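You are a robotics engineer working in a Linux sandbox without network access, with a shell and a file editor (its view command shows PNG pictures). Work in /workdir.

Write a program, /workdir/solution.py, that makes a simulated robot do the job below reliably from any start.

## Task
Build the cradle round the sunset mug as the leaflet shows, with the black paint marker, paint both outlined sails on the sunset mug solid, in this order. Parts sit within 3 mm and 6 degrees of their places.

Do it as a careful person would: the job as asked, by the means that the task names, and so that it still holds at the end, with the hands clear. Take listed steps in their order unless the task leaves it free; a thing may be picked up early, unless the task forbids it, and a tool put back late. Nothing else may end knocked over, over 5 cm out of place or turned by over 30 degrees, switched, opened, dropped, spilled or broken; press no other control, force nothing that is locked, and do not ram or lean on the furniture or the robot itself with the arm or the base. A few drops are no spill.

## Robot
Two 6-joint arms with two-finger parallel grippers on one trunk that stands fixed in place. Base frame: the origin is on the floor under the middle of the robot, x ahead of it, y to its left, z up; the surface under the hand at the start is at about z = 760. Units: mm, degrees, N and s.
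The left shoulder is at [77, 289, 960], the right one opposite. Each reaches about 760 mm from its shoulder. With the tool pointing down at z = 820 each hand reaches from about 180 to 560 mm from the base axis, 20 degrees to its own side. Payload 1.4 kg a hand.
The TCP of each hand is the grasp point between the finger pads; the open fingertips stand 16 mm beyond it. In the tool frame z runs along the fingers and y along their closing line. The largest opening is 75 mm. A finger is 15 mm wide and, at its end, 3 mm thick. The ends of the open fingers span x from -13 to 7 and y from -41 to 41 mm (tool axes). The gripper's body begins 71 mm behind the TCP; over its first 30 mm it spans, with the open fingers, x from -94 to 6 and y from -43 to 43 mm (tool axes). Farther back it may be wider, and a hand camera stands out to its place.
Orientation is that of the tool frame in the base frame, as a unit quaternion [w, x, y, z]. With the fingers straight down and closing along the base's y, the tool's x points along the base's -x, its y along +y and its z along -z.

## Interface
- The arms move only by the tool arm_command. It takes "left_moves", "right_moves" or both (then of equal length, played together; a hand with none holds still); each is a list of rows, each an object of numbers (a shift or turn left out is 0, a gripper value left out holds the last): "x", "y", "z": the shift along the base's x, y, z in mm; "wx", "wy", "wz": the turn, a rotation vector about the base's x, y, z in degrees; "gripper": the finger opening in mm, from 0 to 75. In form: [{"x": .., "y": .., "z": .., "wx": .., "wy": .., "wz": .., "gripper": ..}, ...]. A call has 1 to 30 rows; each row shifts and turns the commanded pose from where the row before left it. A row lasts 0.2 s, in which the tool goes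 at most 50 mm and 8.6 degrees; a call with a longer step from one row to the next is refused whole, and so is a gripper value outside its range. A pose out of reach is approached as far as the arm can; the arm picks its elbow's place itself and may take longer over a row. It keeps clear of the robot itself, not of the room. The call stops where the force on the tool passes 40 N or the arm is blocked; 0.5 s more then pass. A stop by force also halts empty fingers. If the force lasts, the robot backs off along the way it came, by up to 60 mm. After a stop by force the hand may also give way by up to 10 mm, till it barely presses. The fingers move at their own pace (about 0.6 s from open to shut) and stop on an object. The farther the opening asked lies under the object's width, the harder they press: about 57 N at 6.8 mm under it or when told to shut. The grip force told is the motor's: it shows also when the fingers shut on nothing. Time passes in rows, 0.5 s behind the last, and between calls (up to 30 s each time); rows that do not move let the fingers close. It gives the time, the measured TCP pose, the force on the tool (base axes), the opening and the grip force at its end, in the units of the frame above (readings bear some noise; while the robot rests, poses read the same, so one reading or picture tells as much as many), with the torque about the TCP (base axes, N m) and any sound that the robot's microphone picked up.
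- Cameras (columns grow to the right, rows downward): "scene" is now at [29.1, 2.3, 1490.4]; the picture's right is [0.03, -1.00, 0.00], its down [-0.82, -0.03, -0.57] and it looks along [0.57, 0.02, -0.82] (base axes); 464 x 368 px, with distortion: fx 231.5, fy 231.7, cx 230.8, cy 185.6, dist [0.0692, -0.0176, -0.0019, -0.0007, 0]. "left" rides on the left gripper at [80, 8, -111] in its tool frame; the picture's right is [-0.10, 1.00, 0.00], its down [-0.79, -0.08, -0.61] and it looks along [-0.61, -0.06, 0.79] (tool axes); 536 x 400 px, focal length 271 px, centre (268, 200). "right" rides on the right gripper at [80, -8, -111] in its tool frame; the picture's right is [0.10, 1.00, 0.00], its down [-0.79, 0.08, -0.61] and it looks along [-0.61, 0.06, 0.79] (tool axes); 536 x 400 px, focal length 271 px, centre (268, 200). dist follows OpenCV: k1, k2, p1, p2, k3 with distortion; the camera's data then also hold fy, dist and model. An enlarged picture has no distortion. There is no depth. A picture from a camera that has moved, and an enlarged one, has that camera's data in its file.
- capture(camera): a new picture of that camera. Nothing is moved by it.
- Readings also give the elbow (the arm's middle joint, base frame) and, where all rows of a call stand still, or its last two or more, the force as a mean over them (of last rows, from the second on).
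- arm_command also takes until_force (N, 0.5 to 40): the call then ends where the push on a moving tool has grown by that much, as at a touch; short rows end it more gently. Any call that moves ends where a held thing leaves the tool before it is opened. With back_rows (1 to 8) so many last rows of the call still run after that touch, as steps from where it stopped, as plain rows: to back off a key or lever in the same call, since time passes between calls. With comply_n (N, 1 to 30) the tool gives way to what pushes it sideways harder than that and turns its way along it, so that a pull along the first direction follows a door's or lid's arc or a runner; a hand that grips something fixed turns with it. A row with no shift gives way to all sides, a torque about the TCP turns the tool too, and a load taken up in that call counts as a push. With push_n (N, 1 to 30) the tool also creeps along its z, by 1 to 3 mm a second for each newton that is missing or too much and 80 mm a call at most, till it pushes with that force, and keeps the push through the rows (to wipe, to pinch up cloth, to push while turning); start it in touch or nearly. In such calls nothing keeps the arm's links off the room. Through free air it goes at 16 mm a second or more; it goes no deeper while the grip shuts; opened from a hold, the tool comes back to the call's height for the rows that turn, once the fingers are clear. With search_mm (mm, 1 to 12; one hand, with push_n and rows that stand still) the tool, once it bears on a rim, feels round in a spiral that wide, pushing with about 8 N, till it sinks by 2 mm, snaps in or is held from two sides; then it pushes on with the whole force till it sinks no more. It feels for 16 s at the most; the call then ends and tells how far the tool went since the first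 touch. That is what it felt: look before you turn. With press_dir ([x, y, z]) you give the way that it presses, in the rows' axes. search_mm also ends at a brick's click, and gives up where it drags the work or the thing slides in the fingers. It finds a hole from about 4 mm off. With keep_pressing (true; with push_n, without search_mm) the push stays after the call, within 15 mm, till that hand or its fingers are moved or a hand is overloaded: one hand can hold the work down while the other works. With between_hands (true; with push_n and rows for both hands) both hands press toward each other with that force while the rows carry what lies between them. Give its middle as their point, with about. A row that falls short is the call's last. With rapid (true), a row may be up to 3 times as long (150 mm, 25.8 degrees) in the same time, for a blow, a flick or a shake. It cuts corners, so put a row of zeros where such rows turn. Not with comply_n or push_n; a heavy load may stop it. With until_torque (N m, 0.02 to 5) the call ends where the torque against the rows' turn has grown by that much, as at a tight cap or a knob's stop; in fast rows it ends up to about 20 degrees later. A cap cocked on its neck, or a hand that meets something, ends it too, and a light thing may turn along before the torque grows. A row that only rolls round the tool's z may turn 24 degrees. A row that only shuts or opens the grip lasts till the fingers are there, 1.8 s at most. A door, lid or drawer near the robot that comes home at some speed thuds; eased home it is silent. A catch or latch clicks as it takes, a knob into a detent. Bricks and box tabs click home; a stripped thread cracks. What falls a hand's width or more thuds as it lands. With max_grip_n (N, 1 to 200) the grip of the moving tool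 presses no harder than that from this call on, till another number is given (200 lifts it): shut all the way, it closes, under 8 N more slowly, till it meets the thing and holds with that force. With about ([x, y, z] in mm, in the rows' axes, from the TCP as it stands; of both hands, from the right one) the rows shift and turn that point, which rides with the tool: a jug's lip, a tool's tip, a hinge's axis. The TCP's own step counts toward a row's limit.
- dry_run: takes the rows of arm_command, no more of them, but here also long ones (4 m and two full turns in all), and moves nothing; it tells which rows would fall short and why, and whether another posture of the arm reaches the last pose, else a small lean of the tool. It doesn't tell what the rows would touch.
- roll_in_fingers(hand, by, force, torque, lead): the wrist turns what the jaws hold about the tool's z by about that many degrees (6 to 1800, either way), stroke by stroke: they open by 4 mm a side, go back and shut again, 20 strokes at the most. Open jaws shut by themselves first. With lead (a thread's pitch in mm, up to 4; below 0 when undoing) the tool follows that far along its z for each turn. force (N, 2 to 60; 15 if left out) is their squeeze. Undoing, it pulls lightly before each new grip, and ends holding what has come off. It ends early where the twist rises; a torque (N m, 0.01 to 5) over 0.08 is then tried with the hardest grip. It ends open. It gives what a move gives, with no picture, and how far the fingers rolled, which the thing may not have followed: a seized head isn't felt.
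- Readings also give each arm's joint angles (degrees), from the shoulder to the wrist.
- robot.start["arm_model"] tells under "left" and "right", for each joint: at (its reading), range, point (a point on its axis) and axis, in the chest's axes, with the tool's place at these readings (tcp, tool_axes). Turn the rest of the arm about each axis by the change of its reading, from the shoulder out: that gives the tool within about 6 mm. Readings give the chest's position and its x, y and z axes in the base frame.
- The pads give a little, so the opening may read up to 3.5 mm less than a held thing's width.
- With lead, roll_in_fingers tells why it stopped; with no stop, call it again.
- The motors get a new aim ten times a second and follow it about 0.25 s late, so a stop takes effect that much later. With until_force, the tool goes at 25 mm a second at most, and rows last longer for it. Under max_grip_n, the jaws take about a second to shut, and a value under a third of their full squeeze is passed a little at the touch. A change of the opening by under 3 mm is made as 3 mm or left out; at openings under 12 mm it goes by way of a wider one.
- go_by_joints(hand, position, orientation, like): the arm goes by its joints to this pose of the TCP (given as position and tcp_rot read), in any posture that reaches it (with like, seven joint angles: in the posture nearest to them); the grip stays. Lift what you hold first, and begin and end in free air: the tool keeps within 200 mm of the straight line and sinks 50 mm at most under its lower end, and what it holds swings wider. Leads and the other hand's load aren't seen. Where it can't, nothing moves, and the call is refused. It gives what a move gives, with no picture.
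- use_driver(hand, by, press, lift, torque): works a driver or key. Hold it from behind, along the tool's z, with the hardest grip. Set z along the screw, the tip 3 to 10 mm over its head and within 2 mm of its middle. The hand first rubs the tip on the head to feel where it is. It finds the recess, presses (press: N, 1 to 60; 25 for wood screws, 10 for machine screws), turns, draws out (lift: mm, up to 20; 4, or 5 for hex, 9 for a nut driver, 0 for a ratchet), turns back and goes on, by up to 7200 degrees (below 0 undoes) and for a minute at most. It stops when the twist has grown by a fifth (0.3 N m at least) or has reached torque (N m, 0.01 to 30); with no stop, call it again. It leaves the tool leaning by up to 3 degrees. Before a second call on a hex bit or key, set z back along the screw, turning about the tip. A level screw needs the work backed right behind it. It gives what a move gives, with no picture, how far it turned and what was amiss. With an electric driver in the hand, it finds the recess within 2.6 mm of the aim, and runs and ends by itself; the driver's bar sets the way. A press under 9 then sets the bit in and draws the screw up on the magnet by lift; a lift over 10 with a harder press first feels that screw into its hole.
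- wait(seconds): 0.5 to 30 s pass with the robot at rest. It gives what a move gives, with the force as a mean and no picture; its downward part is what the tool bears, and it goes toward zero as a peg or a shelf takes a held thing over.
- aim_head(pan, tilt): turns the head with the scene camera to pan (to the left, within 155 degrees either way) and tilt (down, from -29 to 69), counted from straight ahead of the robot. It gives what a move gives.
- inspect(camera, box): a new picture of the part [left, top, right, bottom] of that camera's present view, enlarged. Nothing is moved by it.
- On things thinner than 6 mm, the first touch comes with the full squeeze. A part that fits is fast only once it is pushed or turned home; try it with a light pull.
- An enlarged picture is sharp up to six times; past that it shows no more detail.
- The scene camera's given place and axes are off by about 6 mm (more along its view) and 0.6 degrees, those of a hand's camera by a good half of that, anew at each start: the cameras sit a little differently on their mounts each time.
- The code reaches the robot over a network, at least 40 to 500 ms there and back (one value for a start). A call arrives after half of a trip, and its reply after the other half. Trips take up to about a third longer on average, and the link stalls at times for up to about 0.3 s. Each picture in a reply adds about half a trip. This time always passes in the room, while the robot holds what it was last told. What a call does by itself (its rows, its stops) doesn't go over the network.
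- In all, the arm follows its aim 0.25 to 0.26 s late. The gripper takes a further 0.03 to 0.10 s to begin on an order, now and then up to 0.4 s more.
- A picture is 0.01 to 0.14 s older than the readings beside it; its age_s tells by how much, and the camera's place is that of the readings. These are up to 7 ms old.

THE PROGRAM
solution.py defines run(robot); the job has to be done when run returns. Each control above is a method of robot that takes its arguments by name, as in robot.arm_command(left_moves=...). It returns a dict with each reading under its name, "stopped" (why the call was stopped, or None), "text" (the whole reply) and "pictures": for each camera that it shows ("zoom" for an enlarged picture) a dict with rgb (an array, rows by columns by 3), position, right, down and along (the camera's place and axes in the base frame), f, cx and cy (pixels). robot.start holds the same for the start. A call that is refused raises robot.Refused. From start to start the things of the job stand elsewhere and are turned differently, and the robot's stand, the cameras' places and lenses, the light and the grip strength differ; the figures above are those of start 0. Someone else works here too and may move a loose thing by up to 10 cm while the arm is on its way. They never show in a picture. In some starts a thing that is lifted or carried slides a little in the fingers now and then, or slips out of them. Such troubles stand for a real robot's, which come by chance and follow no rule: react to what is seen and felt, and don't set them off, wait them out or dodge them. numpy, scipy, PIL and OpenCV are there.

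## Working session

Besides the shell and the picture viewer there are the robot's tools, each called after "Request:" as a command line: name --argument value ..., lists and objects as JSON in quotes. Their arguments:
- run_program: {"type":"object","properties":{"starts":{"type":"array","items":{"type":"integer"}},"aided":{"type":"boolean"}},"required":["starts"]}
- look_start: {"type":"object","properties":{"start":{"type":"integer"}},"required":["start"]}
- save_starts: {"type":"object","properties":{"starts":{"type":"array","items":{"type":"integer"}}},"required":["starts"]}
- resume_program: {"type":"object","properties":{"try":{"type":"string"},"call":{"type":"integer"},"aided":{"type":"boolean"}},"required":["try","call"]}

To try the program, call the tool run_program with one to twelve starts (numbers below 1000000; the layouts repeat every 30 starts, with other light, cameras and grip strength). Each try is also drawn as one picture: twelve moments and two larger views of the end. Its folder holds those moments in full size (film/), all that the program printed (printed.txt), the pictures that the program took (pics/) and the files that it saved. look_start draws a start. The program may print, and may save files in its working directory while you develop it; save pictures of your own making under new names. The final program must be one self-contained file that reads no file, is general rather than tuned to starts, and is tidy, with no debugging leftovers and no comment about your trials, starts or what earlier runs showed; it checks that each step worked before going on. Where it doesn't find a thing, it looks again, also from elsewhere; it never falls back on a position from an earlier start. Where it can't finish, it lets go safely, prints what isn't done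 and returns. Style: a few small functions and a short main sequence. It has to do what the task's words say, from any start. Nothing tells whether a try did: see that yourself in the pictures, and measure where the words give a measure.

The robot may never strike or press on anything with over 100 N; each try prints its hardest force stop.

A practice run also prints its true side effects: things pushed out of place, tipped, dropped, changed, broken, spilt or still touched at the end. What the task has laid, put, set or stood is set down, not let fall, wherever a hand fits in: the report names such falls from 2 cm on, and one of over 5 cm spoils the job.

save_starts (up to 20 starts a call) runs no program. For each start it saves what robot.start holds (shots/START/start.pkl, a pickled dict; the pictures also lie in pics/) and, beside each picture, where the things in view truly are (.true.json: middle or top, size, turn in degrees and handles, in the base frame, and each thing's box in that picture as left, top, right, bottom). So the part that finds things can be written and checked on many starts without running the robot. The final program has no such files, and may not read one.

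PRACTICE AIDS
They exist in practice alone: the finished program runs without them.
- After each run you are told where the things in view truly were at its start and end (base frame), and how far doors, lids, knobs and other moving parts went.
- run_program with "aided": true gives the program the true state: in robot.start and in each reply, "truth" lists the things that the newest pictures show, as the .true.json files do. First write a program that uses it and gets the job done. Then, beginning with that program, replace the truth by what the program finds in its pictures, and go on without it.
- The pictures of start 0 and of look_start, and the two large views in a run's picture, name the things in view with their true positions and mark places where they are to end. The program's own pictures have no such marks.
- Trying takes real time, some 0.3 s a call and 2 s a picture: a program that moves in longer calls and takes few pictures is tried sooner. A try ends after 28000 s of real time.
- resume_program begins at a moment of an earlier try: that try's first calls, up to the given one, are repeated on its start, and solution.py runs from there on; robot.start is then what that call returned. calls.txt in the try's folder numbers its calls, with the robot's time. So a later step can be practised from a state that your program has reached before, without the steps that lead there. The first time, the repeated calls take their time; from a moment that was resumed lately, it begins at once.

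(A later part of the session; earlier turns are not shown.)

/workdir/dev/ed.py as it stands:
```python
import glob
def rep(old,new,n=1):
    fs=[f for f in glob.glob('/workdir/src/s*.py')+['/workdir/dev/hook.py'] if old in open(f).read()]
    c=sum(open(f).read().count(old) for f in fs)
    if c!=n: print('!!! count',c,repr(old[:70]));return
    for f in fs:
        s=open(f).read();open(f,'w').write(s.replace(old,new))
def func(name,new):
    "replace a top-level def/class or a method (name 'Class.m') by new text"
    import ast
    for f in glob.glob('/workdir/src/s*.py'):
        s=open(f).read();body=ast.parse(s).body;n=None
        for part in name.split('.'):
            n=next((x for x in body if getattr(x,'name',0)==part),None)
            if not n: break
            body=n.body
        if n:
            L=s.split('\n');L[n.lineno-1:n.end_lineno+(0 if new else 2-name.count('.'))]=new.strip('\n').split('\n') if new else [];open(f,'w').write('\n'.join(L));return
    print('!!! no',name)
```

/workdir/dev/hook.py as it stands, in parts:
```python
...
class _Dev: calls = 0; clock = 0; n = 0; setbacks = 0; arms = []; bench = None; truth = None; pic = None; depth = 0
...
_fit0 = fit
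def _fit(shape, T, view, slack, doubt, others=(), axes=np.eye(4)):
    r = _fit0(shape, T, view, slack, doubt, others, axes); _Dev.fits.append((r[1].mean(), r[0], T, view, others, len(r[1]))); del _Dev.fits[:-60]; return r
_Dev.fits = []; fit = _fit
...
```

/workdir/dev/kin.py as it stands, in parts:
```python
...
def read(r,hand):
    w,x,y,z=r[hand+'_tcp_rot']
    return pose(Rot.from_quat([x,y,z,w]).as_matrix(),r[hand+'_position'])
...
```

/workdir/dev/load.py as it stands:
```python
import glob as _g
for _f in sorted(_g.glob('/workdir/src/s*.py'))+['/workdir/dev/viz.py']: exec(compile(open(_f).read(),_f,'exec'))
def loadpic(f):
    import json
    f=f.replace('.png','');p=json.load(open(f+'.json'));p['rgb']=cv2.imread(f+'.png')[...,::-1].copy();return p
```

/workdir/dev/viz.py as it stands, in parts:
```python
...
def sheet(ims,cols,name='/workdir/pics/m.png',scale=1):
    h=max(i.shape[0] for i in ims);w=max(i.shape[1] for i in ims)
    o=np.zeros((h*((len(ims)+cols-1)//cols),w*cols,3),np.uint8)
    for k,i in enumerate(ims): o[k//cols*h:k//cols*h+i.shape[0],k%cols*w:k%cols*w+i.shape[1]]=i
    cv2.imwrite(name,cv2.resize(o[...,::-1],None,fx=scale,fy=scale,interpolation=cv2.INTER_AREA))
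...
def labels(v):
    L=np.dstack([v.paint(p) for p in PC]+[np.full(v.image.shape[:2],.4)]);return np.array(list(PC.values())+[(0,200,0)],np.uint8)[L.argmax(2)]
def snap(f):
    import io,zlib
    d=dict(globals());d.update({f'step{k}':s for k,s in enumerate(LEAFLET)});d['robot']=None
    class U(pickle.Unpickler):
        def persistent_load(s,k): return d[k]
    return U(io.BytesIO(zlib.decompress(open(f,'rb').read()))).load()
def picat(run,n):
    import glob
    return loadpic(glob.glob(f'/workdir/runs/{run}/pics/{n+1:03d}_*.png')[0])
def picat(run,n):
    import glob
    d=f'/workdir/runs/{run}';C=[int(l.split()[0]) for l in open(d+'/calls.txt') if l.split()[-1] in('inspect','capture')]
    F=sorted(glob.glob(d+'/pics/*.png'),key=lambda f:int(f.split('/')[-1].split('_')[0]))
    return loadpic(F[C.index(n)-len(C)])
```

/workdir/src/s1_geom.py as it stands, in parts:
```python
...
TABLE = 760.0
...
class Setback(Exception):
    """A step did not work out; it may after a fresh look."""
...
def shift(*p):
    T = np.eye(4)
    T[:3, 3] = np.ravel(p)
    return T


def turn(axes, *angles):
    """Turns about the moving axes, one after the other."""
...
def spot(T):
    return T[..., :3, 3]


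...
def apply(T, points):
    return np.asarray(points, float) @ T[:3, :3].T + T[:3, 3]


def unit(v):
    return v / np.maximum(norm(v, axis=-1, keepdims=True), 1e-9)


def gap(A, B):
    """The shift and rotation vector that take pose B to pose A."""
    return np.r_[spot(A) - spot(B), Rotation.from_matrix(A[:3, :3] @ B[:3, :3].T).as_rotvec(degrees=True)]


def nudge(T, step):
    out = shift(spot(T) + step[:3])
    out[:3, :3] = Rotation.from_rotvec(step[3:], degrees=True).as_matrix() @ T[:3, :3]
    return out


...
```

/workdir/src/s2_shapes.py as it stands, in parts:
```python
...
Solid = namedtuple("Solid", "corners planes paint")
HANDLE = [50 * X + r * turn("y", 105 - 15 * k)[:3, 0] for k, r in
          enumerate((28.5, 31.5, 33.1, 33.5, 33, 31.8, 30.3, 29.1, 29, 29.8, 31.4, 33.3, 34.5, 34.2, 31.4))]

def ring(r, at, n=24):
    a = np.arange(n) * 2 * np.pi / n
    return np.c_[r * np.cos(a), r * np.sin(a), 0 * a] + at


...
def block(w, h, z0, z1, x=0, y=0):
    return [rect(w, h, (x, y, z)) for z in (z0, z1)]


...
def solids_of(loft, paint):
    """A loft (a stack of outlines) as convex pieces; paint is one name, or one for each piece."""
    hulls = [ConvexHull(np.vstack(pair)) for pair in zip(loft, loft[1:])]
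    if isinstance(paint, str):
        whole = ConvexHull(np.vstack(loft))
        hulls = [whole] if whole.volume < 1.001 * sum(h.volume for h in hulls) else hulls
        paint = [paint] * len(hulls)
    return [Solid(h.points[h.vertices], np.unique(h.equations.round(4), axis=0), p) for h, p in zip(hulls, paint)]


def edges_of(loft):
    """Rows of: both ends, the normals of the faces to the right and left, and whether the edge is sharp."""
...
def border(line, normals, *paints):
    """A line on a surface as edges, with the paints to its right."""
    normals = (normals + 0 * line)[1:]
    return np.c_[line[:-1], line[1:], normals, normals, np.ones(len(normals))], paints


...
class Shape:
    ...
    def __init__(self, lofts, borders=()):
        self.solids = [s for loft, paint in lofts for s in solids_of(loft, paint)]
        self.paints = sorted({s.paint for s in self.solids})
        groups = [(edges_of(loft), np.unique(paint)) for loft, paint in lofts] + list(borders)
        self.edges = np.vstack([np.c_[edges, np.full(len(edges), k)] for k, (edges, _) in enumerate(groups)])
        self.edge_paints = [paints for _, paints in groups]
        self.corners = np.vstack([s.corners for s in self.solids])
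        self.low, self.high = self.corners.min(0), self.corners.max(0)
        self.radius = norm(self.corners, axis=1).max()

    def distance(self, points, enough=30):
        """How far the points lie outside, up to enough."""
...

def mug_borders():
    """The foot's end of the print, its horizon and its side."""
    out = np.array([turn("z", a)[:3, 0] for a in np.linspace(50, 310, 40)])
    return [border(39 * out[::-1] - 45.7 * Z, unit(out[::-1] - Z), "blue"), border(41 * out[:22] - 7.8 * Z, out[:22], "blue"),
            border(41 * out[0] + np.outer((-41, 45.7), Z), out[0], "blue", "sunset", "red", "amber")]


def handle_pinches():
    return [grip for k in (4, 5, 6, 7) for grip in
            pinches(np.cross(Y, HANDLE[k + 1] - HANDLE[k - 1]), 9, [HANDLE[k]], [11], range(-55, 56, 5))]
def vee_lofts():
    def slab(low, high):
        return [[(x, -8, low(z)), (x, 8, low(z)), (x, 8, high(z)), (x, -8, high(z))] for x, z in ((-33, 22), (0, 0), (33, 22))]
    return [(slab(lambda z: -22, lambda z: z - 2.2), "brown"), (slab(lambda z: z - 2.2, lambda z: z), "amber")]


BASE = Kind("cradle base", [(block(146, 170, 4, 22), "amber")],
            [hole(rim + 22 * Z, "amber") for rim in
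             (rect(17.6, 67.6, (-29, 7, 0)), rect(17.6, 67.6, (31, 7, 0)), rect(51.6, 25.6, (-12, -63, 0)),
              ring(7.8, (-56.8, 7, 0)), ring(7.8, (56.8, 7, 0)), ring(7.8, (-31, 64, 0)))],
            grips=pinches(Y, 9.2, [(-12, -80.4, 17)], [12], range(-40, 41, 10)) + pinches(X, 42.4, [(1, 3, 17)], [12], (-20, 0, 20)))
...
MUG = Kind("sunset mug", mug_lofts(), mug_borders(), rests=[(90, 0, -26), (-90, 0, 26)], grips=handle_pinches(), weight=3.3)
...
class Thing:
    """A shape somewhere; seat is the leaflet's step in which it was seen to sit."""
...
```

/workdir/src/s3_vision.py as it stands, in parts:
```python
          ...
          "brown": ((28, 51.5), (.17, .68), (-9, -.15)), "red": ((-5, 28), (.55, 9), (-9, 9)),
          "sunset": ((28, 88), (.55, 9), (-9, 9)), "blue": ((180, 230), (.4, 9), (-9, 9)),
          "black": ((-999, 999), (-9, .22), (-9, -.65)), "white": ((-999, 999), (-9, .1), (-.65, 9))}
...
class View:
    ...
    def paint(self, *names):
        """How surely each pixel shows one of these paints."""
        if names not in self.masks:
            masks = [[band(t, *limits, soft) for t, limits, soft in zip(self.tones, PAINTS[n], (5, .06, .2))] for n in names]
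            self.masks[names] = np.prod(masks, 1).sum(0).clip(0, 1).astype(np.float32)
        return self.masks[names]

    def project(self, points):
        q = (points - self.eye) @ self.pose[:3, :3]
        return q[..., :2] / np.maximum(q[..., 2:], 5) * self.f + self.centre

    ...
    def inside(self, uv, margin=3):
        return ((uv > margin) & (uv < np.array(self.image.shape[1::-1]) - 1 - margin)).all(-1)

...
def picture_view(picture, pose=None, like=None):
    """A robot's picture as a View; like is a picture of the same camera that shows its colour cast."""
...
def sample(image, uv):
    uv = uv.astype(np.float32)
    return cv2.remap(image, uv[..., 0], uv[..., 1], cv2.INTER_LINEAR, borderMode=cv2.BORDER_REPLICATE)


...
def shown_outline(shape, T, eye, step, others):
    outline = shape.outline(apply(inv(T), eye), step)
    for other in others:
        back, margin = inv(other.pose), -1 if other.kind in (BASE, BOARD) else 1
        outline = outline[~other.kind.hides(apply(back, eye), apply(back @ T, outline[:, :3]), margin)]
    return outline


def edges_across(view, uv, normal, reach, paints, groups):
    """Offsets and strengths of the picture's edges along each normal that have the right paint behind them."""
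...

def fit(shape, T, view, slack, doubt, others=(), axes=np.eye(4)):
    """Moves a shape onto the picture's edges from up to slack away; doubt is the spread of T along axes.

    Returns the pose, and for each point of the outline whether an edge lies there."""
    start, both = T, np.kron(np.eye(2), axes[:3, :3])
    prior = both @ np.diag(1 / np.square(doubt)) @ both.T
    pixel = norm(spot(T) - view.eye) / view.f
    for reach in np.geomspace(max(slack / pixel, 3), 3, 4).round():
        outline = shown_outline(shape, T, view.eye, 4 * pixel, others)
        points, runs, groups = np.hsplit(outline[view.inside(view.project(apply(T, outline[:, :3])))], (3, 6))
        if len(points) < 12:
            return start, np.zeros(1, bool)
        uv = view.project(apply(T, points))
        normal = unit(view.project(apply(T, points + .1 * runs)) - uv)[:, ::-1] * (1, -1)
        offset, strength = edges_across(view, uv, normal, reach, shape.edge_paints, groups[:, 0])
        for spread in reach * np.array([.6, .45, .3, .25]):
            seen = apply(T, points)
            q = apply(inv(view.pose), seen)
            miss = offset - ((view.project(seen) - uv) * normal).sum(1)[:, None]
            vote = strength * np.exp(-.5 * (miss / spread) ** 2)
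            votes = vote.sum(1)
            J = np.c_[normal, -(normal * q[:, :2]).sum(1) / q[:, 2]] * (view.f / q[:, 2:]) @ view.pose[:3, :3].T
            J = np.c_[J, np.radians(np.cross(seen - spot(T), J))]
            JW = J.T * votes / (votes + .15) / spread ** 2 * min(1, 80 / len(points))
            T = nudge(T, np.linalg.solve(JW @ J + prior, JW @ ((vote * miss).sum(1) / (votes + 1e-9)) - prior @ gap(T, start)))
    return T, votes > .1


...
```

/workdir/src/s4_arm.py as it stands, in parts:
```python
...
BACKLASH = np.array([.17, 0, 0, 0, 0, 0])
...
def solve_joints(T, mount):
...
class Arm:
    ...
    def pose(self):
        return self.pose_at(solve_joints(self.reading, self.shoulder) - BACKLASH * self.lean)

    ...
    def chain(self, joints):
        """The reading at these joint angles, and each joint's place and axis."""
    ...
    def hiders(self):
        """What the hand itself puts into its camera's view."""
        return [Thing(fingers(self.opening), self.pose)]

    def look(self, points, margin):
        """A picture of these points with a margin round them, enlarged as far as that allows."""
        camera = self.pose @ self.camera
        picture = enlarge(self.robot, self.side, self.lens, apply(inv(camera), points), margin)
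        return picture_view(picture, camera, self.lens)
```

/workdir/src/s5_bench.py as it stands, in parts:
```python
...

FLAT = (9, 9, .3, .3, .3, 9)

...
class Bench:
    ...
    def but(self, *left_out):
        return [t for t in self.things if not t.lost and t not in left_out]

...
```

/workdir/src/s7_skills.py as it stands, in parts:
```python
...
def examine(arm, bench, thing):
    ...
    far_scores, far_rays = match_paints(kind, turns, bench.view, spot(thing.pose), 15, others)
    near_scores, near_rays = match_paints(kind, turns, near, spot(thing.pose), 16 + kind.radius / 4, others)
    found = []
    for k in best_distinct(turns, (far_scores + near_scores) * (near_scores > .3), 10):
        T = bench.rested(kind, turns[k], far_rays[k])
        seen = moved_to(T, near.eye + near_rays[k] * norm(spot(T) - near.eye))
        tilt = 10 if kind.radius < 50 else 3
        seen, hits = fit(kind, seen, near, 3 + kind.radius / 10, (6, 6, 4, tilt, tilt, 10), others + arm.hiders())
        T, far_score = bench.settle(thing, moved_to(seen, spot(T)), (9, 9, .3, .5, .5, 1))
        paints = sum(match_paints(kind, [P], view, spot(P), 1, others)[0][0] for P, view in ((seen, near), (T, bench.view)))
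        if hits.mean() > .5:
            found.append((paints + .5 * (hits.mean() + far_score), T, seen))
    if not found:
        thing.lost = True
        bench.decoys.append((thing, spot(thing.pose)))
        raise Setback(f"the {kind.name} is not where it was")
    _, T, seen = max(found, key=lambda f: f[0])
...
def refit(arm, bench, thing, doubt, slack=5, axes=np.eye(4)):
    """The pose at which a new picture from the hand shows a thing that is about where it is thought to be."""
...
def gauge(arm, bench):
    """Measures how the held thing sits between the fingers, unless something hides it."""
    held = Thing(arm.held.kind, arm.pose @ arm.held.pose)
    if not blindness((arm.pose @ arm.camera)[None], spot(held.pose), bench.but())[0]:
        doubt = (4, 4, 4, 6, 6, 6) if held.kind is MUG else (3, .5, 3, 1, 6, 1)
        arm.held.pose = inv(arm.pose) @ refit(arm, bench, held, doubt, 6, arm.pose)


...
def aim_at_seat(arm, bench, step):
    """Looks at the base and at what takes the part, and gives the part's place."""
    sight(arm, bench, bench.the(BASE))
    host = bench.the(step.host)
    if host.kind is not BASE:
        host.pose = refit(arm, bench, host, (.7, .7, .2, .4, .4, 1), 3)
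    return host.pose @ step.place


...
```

View /workdir/pics/m.png

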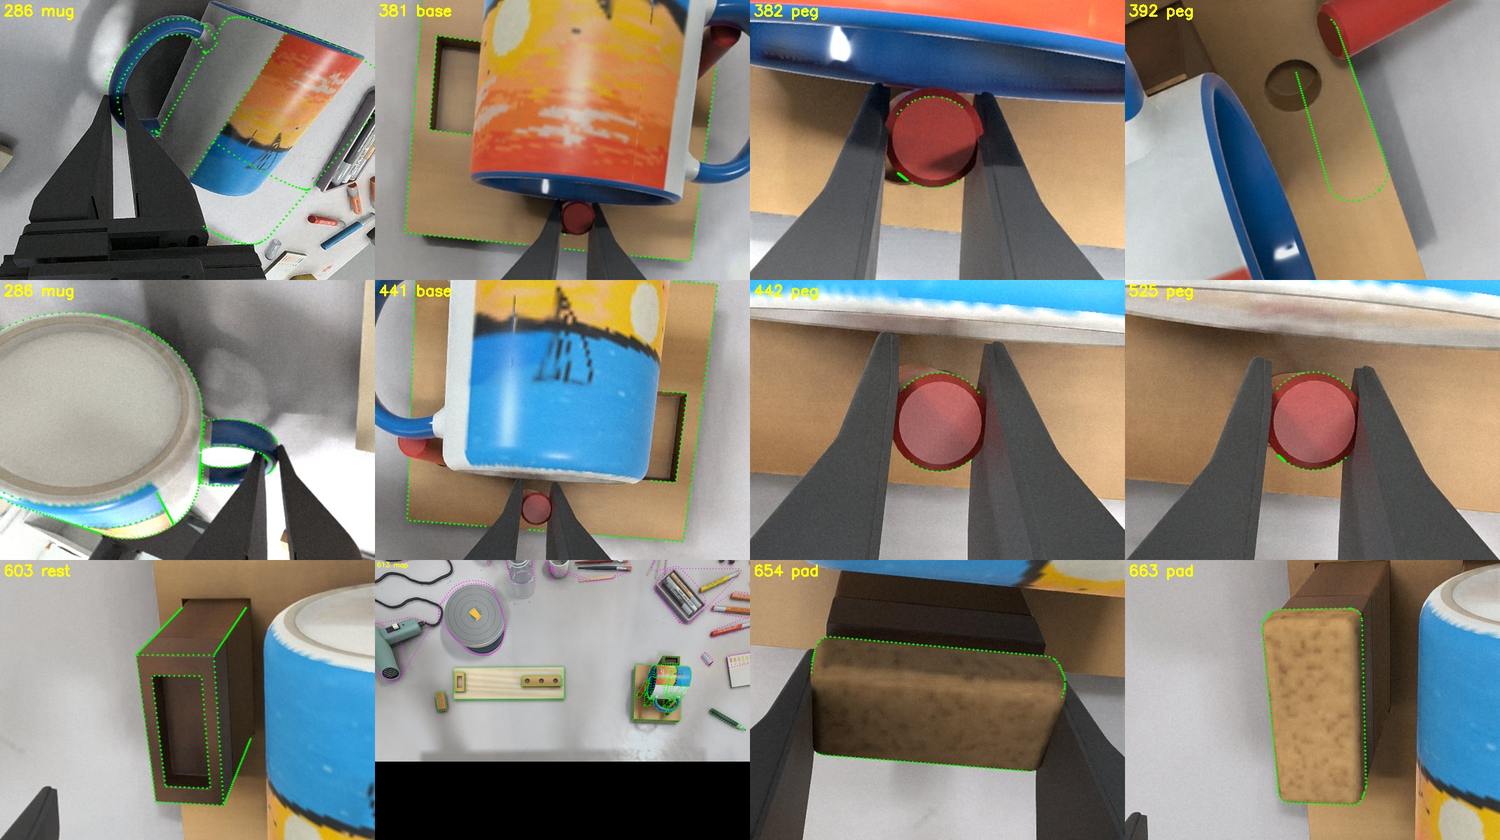

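```bash
cd /workdir && sed -n '/^\(58[0-9]\|59[0-5]\) /p' runs/026_start3/log.txt | cut -c1-110; cd dev; cat > t28.py <<'E'
# base sightings of a run -> /tmp/sight_RUN.pkl
exec(open('load.py').read())
import sys,os
for run in sys.argv[1:]:
    out=[]
    for f in sorted(_g.glob(f'../runs/{run}/snap*r.pkl')):
        arms,b,n,(arm,thing,a,k)=snap(f)
        if thing.kind is not BASE: continue
        others=b.but(thing)+arm.hiders()+([Thing(arm.held.kind,arm.pose@arm.held.pose)] if arm.held else [])
        v=picture_view(picat(run,n+1),arm.pose@arm.camera,arm.lens)
        T,h=fit(BASE,thing.pose,v,7,(3,3,2,.6,.6,1),others);T,h=fit(BASE,T,v,2,(9,9,9,3,3,3),others)
        out.append((n,solve_joints(arm.reading,arm.shoulder),arm.lean,inv(arm.pose)@T,thing.pose,h.mean(),len(h),arm.held and arm.held.kind.weight))
    pickle.dump(out,open(f'/tmp/sight_{run}.pkl','wb'))
E
python3 t28.py 026_start0 026_start1 026_start3 & python3 t28.py 026_start9; wait
cat > t29.py <<'E'
exec(open('load.py').read())
import sys
from scipy.optimize import least_squares
arm=snap(sorted(_g.glob('../runs/026_start0/snap*r.pkl'))[0])[0][1]
for run in sys.argv[1:]:
    D=[d for d in pickle.load(open(f'/tmp/sight_{run}.pkl','rb')) if d[5]>.7 and d[6]>280]
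    g=np.cumsum([0]+[norm(gap(a[4],b[4]))>5 for a,b in zip(D,D[1:])]);G=g[-1]+1
    def res(p):
        r=[]
        for d,k in zip(D,g):
            S=arm.chain(d[1]-BACKLASH*d[2]+np.r_[0,p[:5]])[0]@nudge(np.eye(4),np.r_[p[6:9],p[9:11],0])@d[3]
            x,y,a=p[11+3*k:14+3*k];B=D[list(g).index(k)][4]
            r.append(gap(S,shift(B[0,3]+x,B[1,3]+y,TABLE+p[5])@turn('z',gap(B,np.eye(4))[5]+a)))
        return np.array(r)
    f=lambda p:np.r_[(res(p)/[.7,.7,.7,.2,.2,.2]).ravel(),p[:11]/[3,3,3,3,3,4,.7,.7,.7,.3,.3]]
    p=least_squares(f,np.zeros(11+3*G),loss='soft_l1').x;r=res(p)
    print(run,len(D),'zero2..6',p[:5],'z',p[5].round(1),'cam',p[6:11],'\n  rms',np.sqrt((r**2).mean(0)),'max',abs(r).max(0),'basetilt',gap(D[-1][4],turn('z',gap(D[-1][4],np.eye(4))[5]))[2:5])
E
python3 t29.py 026_start0 026_start1 026_start3 026_start9
```

```text
582 1261s refit base 0.97 91 [-2.2 1.2 0.6 0.2 -0.2 -0. ]
583 1261s refit rest 0.95 463 [-0. 0. -0. -0.1 -0.2 0. ]
585 1267s refit base 0.97 31 [0.6 -0.2 -0.2 0. 0. -0.1]
586 1267s refit rest 0.90 280 [-1. 0.1 0.8 0.5 0.7 0.3]
586 1267s insert 0 off [-5.5 0. 8.4 0.7 1.7 0.1] trim [3.2 0.2 0. 0. 0. 0.2]
588 1272s refit base 0.97 39 [-0.1 0. 0.2 -0. -0. 0. ]
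589 1272s refit rest 0.89 318 [1. -0.2 -0.7 -0.7 -0.8 -0.5]
589 1272s insert 1 off [3.3 -1.3 7.7 -0.4 -0.4 -0.5] trim [1.3 1. 0. 0. 0. 0.2]
591 1278s refit base 0.97 34 [0.1 0.2 0.2 0. -0. 0.1]
592 1278s refit rest 0.88 295 [-0.7 0.3 0.6 0.8 0.5 0.5]
592 1278s insert 2 off [-2.5 0.1 8.5 1. 1.1 0.6] trim [2.7 1. 0. 0. 0. 0.1]
594 1284s refit base 1.00 30 [-0.2 -0.4 -0.2 -0. 0. 0.1]
595 1284s refit rest 0.90 276 [-0.1 0.1 0. 0.1 0.2 0.1]
595 1284s insert 3 off [0. 0.8 -0.4 0.4 0.9 -0. ] trim [2.8 0.7 0. 0. 0. 0.2]
026_start0 17 zero2..6 [ 0.1   0.07 -1.53 -1.38 -0.85] z -2.5 cam [-0.03  0.04 -0.63  0.19  0.24] 
  rms [0.39 0.59 0.34 0.13 0.14 0.09] max [0.99 1.5  0.83 0.27 0.28 0.17] basetilt [760.15  -1.41   0.73]
026_start1 21 zero2..6 [ 0.09  0.43 -1.8   0.68  6.62] z -4.4 cam [-0.35 -0.29 -0.6   0.3  -0.05] 
  rms [0.31 0.61 0.36 0.23 0.13 0.1 ] max [0.92 1.38 1.17 0.6  0.27 0.24] basetilt [760.85  -1.15  -0.73]
026_start3 21 zero2..6 [ 0.19 -0.54 -3.02  2.09 -1.58] z -0.1 cam [-0.78 -0.15 -2.51 -0.1  -0.  ] 
  rms [0.59 0.35 0.55 0.47 0.19 0.09] max [1.76 0.61 1.45 1.19 0.46 0.21] basetilt [756.86  -0.26   0.3 ]
026_start9 19 zero2..6 [-0.38  0.69  2.42 -0.34 -1.46] z 0.1 cam [-0.65  0.36 -1.05 -0.06 -0.13] 
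  rms [0.84 0.41 0.67 0.21 0.19 0.06] max [2.03 1.13 2.03 0.62 0.34 0.13] basetilt [752.7   -0.26   0.37]
```

```bash
cd /workdir/dev && python3 - <<'E'
from ed import *
rep('FLAT = (9, 9, .3, .3, .3, 9)','FLAT = (9, 9, .001, .001, .001, 9)')
rep('(9, 9, .3, .5, .5, 1)','(9, 9, .01, .5, .5, 1)')
E
cat >> viz.py <<'E'
def case(run,n):
    "the refit whose picture is call n"
    arms,b,c,(arm,thing,a,k)=snap(f'/workdir/runs/{run}/snap{n-1:04d}r.pkl');pic=picat(run,n)
    arm.look=lambda *a:picture_view(pic,arm.pose@arm.camera,arm.lens)
    others=b.but(thing)+arm.hiders()+([Thing(arm.held.kind,arm.pose@arm.held.pose)] if arm.held and arm.held.kind is not thing.kind else [])
    return arm,b,thing,a,k,others
def hitpic(kind,T,v,others):
    im=(v.image*190).clip(0,255).astype(np.uint8);pixel=norm(spot(T)-v.eye)/v.f
    L=shown_outline(kind,T,v.eye,4*pixel,others);L=L[v.inside(v.project(apply(T,L[:,:3])))];uv=v.project(apply(T,L[:,:3]))
    n=unit(v.project(apply(T,L[:,:3]+.1*L[:,3:6]))-uv)[:,::-1]*(1,-1);r=max(3,round(1.2/pixel));off,st=edges_across(v,uv,n,r,kind.edge_paints,L[:,6])
    h=(st*np.exp(-.5*(off/r*4)**2)).sum(1)>.1
    for u,k in zip(uv,h): cv2.circle(im,tuple((u*16).round().astype(int).tolist()),12,(0,255,0) if k else (255,0,255),-1,cv2.LINE_AA,4)
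    cv2.putText(im,f'{h.mean():.2f}',(5,22),0,.7,(255,255,0),2);return im
E
cat > t30.py <<'E'
exec(open('load.py').read())
import sys
ims=[];lab='L' in sys.argv
for a in sys.argv[2:]:
  if ':' in a:
    r,ns=a.split(':');r=r.split('/');run=f'{int(r[0]):03d}_start{r[1]}'
    for n in map(int,ns.split(',')):
        arm,b,t,a,k,o=case(run,n);v=arm.look();t0=time.time()
        try: T=refit(arm,b,t,*a,**k)
        except Setback: T=fit(t.kind,t.pose,v,6,a[0],o,*a[2:])[0]
        print(run,n,gap(T,t.pose).round(1),round(time.time()-t0,1));ims+=[hitpic(t.kind,T,v,o)]+[labels(v)]*lab
sheet(ims,int(sys.argv[1]),scale=min(1,3.3/int(sys.argv[1])))
E
python3 t30.py 4 L 26/0:144 26/9:286,663 26/3:603 26/0:263,270
```

```text
026_start0 144 [ 1.  -0.5 -3.2  0.4 -0.   0.1] 0.5
026_start9 286 [-0.2  0.3 -0.9 -0.1 -0.6  0.4] 0.6
026_start9 663 [-0.1 -0.7  3.3  0.5  1.6 -0.2] 0.0
026_start3 603 [ 0.8  2.1 -2.2  1.2 -0.9  0.2] 0.1
026_start0 263 [-0.8  2.5  5.2  0.2 -0.1  0.1] 0.6
026_start0 270 [ 0.6  0.8  0.4 -2.8 -5.8  2.2] 0.6
```

View /workdir/pics/m.png

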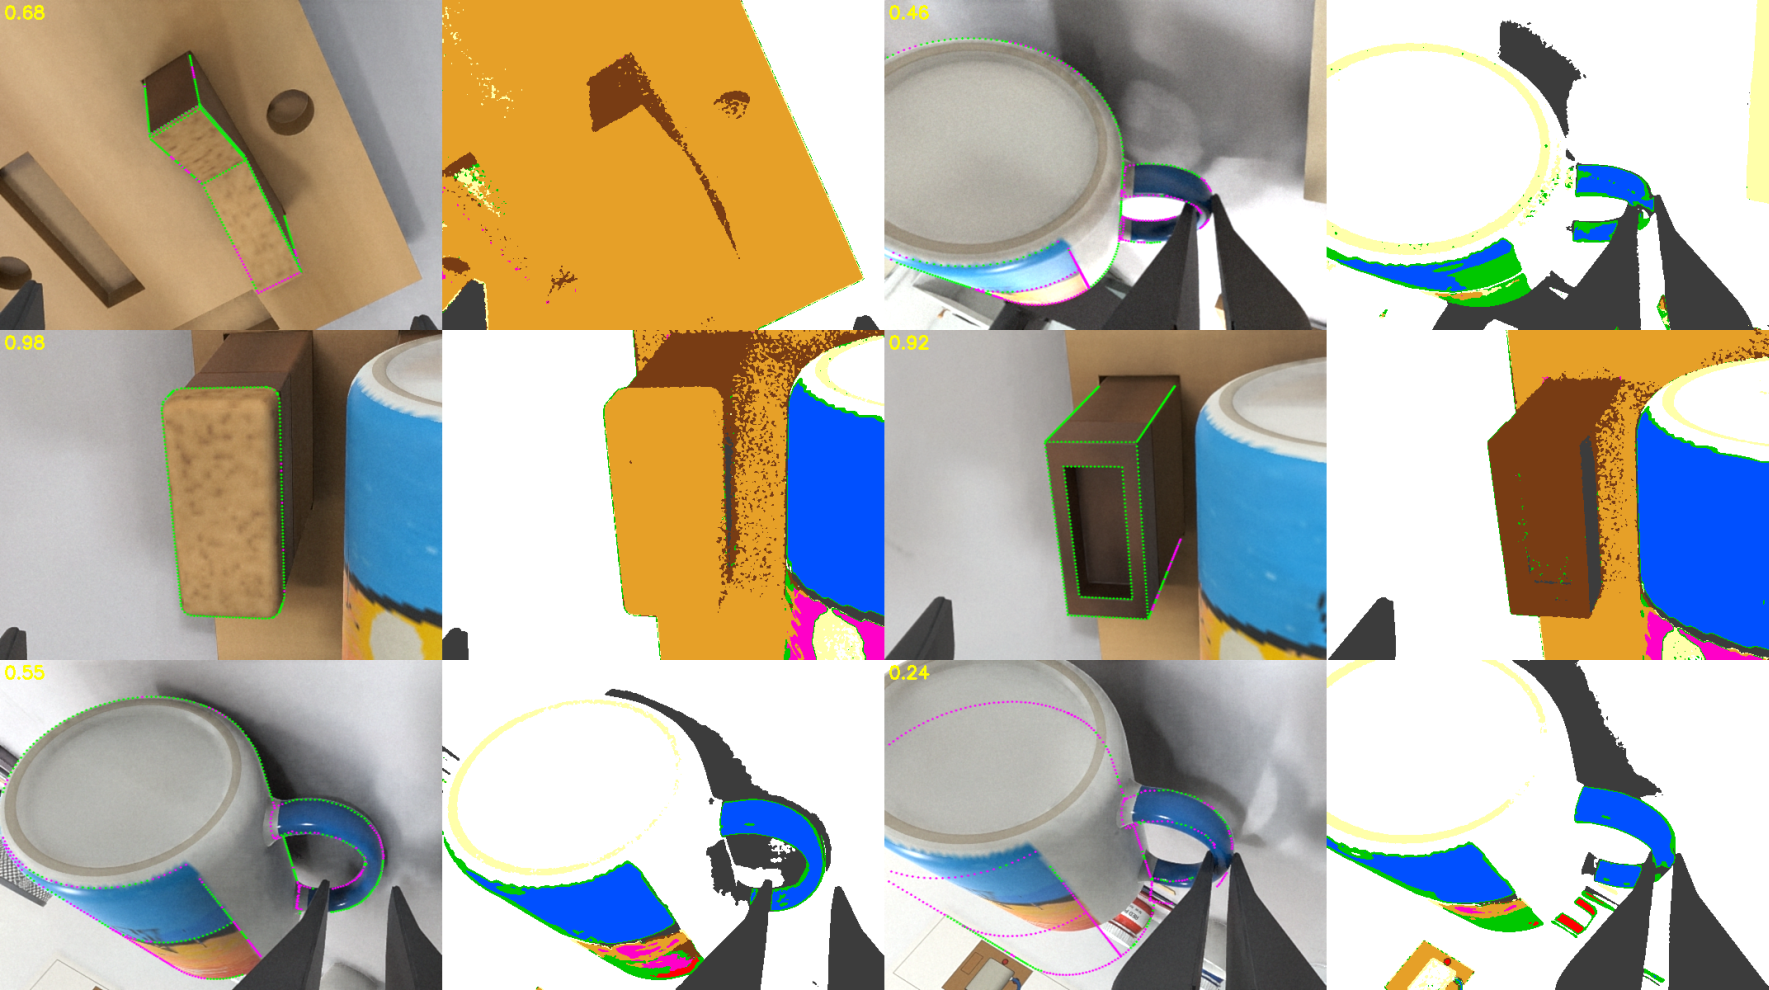

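```bash
cd /workdir/dev && grep -h "refit block" ../runs/026_start1/log.txt | cut -c1-32 | tr '\n' ';'; cat > t31.py <<'E'
exec(open('load.py').read())
ims=[]
for run,n in (('026_start0',263),('026_start9',286),('026_start1',394)):
    arm,b,t,a,k,o=case(run,n);v=arm.look();T=fit(t.kind,t.pose,v,6,a[0],o,*a[2:])[0] if n!=263 else refit(arm,b,t,*a)
    r=np.arange(24,40,.5);P=np.array([ring(x,(0,0,-47.5),60) for x in r]);uv=v.project(apply(T,P))
    p=(sample(v.paint('pale'),uv)*v.inside(uv)).sum(1)/v.inside(uv).sum(1);print((p*r).sum()/p.sum(),p.sum()*.5)
import re
N=[int(l.split()[0]) for l in open('../runs/026_start1/log.txt') if 'refit block' in l]
for n in (N[0],N[3]):
    arm,b,t,a,k,o=case('026_start1',n);v=arm.look();ims.append(hitpic(t.kind,refit(arm,b,t,*a),v,o))
N=[int(l.split()[0]) for l in open('../runs/026_start0/log.txt') if 'refit block' in l]
for n in (N[0],):
    arm,b,t,a,k,o=case('026_start0',n);v=arm.look();ims.append(hitpic(t.kind,refit(arm,b,t,*a),v,o))
ims+=[picat('026_start1',n)['rgb'] for n in (162,186)]+[picat('026_start0',N[0])['rgb']]
sheet(ims,3)
E
python3 t31.py
```

```text
165 350s refit block 0.59 690 [-;170 364s refit block 0.69 611 [-;172 368s refit block 0.68 611 [-;189 398s refit block 0.64 685 [1;194 412s refit block 0.72 619 [0;197 418s refit block 0.68 618 [0;200 424s refit block 0.69 518 [0;203 430s refit block 0.74 511 [0;211 442s refit block 0.66 450 [4;225 462s refit block 0.56 583 [-;229 472s refit block 0.70 537 [-;234 487s refit block 0.64 537 [0;237 493s refit block 0.68 455 [0;240 498s refit block 0.70 434 [-;243 504s refit block 0.70 430 [-;251 516s refit block 0.61 462 [0;265 541s refit block 0.67 697 [-;270 555s refit block 0.73 578 [-;272 562s refit block 0.69 578 [0;289 594s refit block 0.66 689 [-;294 607s refit block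 0.72 544 [-;297 614s refit block 0.67 543 [0;300 619s refit block 0.62 453 [0;308 632s refit block 0.48 431 [-;34.21485162940013 1.8473268260990352
33.90204907320988 4.126445816927182
nan 0.0/workdir/dev/t31.py:6: RuntimeWarning: invalid value encountered in scalar divide
  p=(sample(v.paint('pale'),uv)*v.inside(uv)).sum(1)/v.inside(uv).sum(1);print((p*r).sum()/p.sum(),p.sum()*.5)
```

View /workdir/pics/m.png

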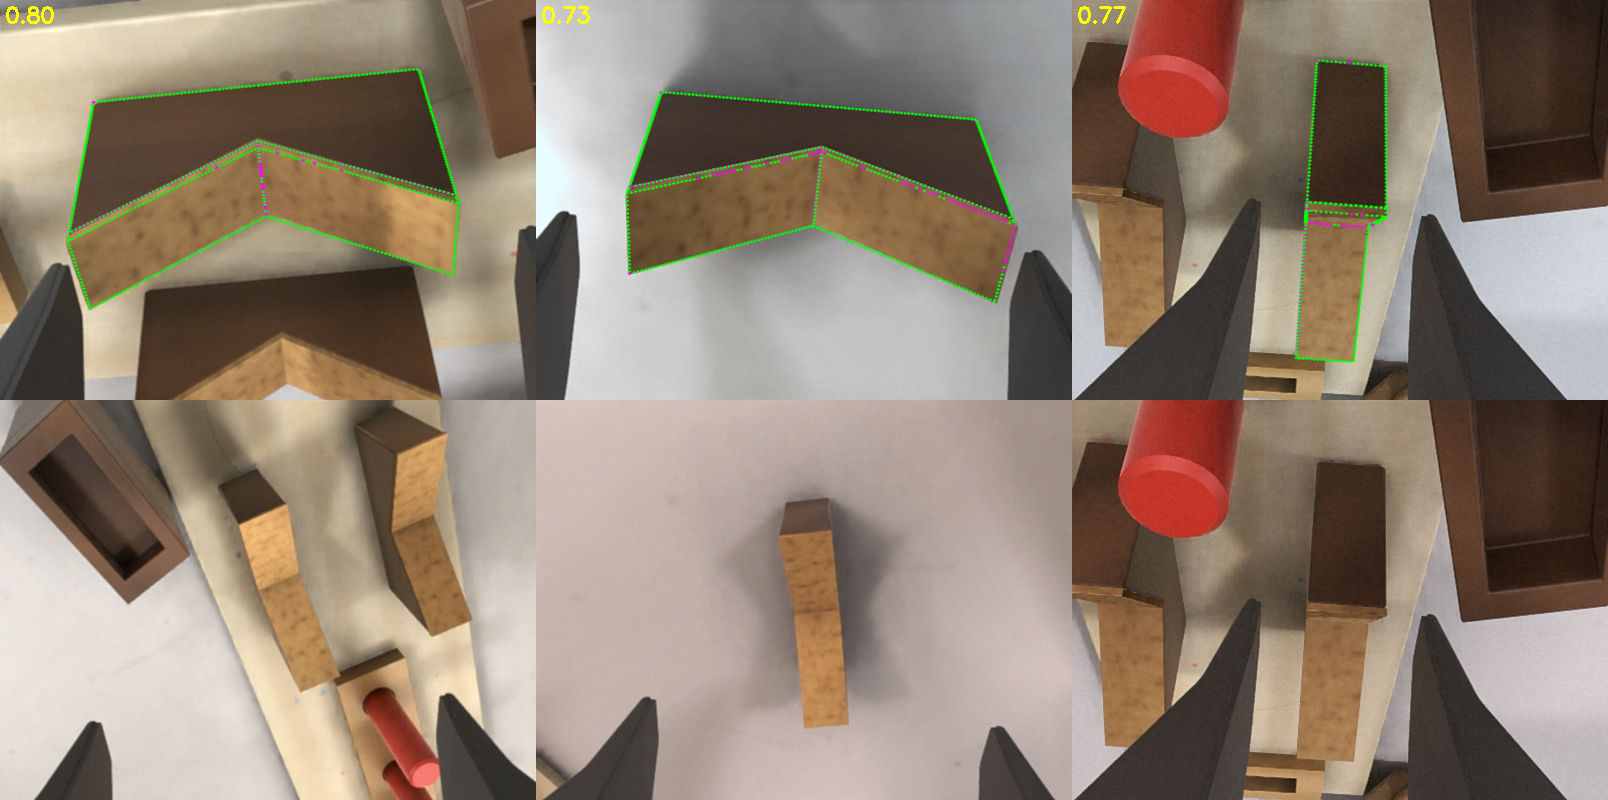

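```bash
cd /workdir/dev && python3 - <<'E'
from ed import *
rep('''    """A loft (a stack of outlines) as convex pieces; paint is one name, or one for each piece."""''','''    """A loft (a stack of outlines) as convex pieces; paint is one for all, or one for each piece."""''')
rep("np.unique(h.equations.round(4), axis=0), p) for h, p in","np.unique(h.equations.round(4), axis=0), p.split()[0]) for h, p in")
rep("(edges_of(loft), np.unique(paint))",'(edges_of(loft), " ".join(np.unique(paint)).split())')
rep('lambda z: z), "amber")]','lambda z: z), "amber brown")]')
rep('"blue": ((180, 230), (.4, 9)','"blue": ((180, 230), (.25, 9)')
rep('''HANDLE = [50 * X + r * turn("y", 105 - 15 * k)[:3, 0] for k, r in
          enumerate((28.5, 31.5, 33.1, 33.5, 33, 31.8, 30.3, 29.1, 29, 29.8, 31.4, 33.3, 34.5, 34.2, 31.4))]''',
'''HANDLE = [50 * X + r * turn("y", np.clip(105 - 15 * k, -95, 95))[:3, 0] for k, r in
          enumerate((30.8, 31.5, 33.1, 33.5, 33, 31.8, 30.3, 29.1, 29, 29.8, 31.4, 33.3, 34.5, 34.2, 33.6))]''')
func('mug_borders','''
def mug_borders():
    """The foot ring, the lip, and the print's lower end, horizon and side."""
    out, around = (np.array([turn("z", a)[:3, 0] for a in np.linspace(end, 360 - end, 40)]) for end in (50, 0))
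    return [border(35.8 * around - 47.5 * Z, -Z, "pale"), border(32.2 * around[::-1] - 47.5 * Z, -Z, "pale"),
            border(41 * around[::-1] + 45.7 * Z, around[::-1], "blue"),
            border(39 * out[::-1] - 45.7 * Z, unit(out[::-1] - Z), "blue"), border(41 * out[:22] - 7.8 * Z, out[:22], "blue"),
            border(41 * out[0] + np.outer((-41, 45.7), Z), out[0], "blue", "sunset", "red", "amber")]
''')
rep('''def fit(shape, T, view, slack, doubt, others=(), axes=np.eye(4)):
    """Moves a shape onto the picture's edges from up to slack away; doubt is the spread of T along axes.

    Returns the pose, and for each point of the outline whether an edge lies there."""
    start, both = T, np.kron(np.eye(2), axes[:3, :3])
    prior = both @ np.diag(1 / np.square(doubt)) @ both.T
    pixel = norm(spot(T) - view.eye) / view.f
    for reach in np.geomspace(max(slack / pixel, 3), 3, 4).round():
''','''def likely_steps(T, doubt, axes):
    """The nudges of T, as columns, that shift and turn it by doubt along and about these axes."""
    R = axes[:3, :3]
    return np.block([[R, np.radians(np.cross(R.T, spot(T) - spot(axes)).T)], [0 * R, R]]) * doubt


def fit(shape, start, view, slack, doubt, others=(), axes=None, guess=np.zeros(6)):
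    """Moves a shape onto the picture's edges from up to slack away, beginning guess times its doubt off.

    Returns the pose, and for each point of the outline whether an edge lies there."""
    steps = likely_steps(start, doubt, shift(spot(start)) if axes is None else axes)
    T, prior = nudge(start, steps @ guess), inv(steps @ steps.T)
    pixel = norm(spot(T) - view.eye) / view.f
    for reach in (np.geomspace(slack, shape.slop, 4) / pixel).clip(3).round():
''')
rep('''        self.radius = norm(self.corners, axis=1).max()
''','''        self.radius = norm(self.corners, axis=1).max()
        self.slop = 2 if "blue" in self.paints else .8
''')
func('refit','''
def refit(arm, bench, thing, doubt, axes=None):
    """The pose at which a new picture from the hand shows a thing that is about where it is thought to be."""
    others = bench.but(thing) + arm.hiders()
    if arm.held and arm.held.kind is not thing.kind:
        others.append(Thing(arm.held.kind, arm.pose @ arm.held.pose))
    view, best = arm.look(thing.corners, 14), (.42, None)
    guesses = np.random.default_rng(0).normal(size=(60, 6)) * np.linspace(0, 3, 60)[:, None] ** .5
    for k, guess in enumerate(guesses):
        pose, hits = fit(thing.kind, thing.pose, view, 2 + max(doubt[:3]), doubt, others, axes, guess)
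        best = max(best, (hits.mean() - .004 * norm(gap(pose, thing.pose)), pose), key=lambda b: b[0])
        if best[0] > .88 - k / 200:
            break
    if best[1] is None:
        raise Setback(f"the {thing.kind.name} is not seen where it should be")
    return best[1]
''')
rep("refit(arm, bench, held, doubt, 6, arm.pose)","refit(arm, bench, held, doubt, arm.pose)")
rep("doubt = (4, 4, 4, 6, 6, 6) if held.kind is MUG","doubt = (4, 1.5, 3, 7, 7, 7) if held.kind is MUG")
rep("(.7, .7, .2, .4, .4, 1), 3)","(.7, .7, .2, .4, .4, 1))")
rep('''def _fit(shape, T, view, slack, doubt, others=(), axes=np.eye(4)):
    r = _fit0(shape, T, view, slack, doubt, others, axes);''','''def _fit(shape, T, view, slack, doubt, others=(), *a):
    r = _fit0(shape, T, view, slack, doubt, others, *a);''')
rep("del _Dev.fits[:-60]","del _Dev.fits[:-70]")
E
sed -i 's/r=max(3,round(1.2\/pixel))/r=max(3,round(kind.slop\/pixel))/' viz.py
python3 - <<'E'
s=open('/workdir/dev/viz.py').read()
s=s.replace("    return arm,b,thing,a,k,others","    if len(a)==3: a=((4, 1.5, 3, 7, 7, 7) if thing.kind is MUG else a[0],a[2])\n    if len(a)==2 and np.ndim(a[1])==0: a=a[:1]\n    return arm,b,thing,a,k,others")
open('/workdir/dev/viz.py','w').write(s)
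E
sed -i 's/o,\*a\[2:\])\[0\]/o,*a[1:])[0];print("FAIL")/' t30.py; grep -h "refit mug" ../runs/026_start{1,9}/log.txt | cut -c1-24 | tr '\n' ';'; python3 t30.py 4 26/0:263,270 26/3:286,292,328,340 26/9:286,365
```

```text
359 719s refit mug 0.72 ;367 739s refit mug 0.76 ;372 753s refit mug 0.68 ;394 800s refit mug 0.85 ;418 854s refit mug 0.83 ;444 915s refit mug 0.85 ;468 969s refit mug 0.84 ;494 1029s refit mug 0.86;519 1088s refit mug 0.84;272 513s refit mug 0.56 ;281 536s refit mug 0.46 ;286 550s refit mug 0.44 ;290 561s refit mug 0.45 ;293 564s refit mug 0.44 ;296 568s refit mug 0.44 ;299 572s refit mug 0.45 ;302 576s refit mug 0.45 ;319 604s refit mug 0.61 ;325 615s refit mug 0.49 ;328 624s refit mug 0.55 ;348 658s refit mug 0.80 ;355 674s refit mug 0.80 ;359 687s refit mug 0.64 ;362 693s refit mug 0.63 ;365 699s refit mug 0.66 ;374 714s refit mug 0.70 ;026_start0 263 [-1.   2.6  5.3  0.1  0.3 -0.2] 1.5
026_start0 270 [-10.   -5.2 -12.1   8.9   1.3  -8.5] 2.9
FAIL
026_start3 286 [ 3.1  3.7  0.2  2.9 -8.1  5.1] 2.0
026_start3 292 [-17.9  -1.1 -17.8 -13.6   2.   19.5] 1.4
026_start3 328 [-0.2  0.4 -0.1 -0.7  0.6 -0.3] 1.0
026_start3 340 [ 0.5 -0.1  1.   0.4  0.1  0.3] 1.8
026_start9 286 [-0.1  0.2 -0.9  0.2 -0.6  0. ] 1.9
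026_start9 365 [-1.2  0.4  0.4 -0.8  0.8 -0.4] 1.0
```

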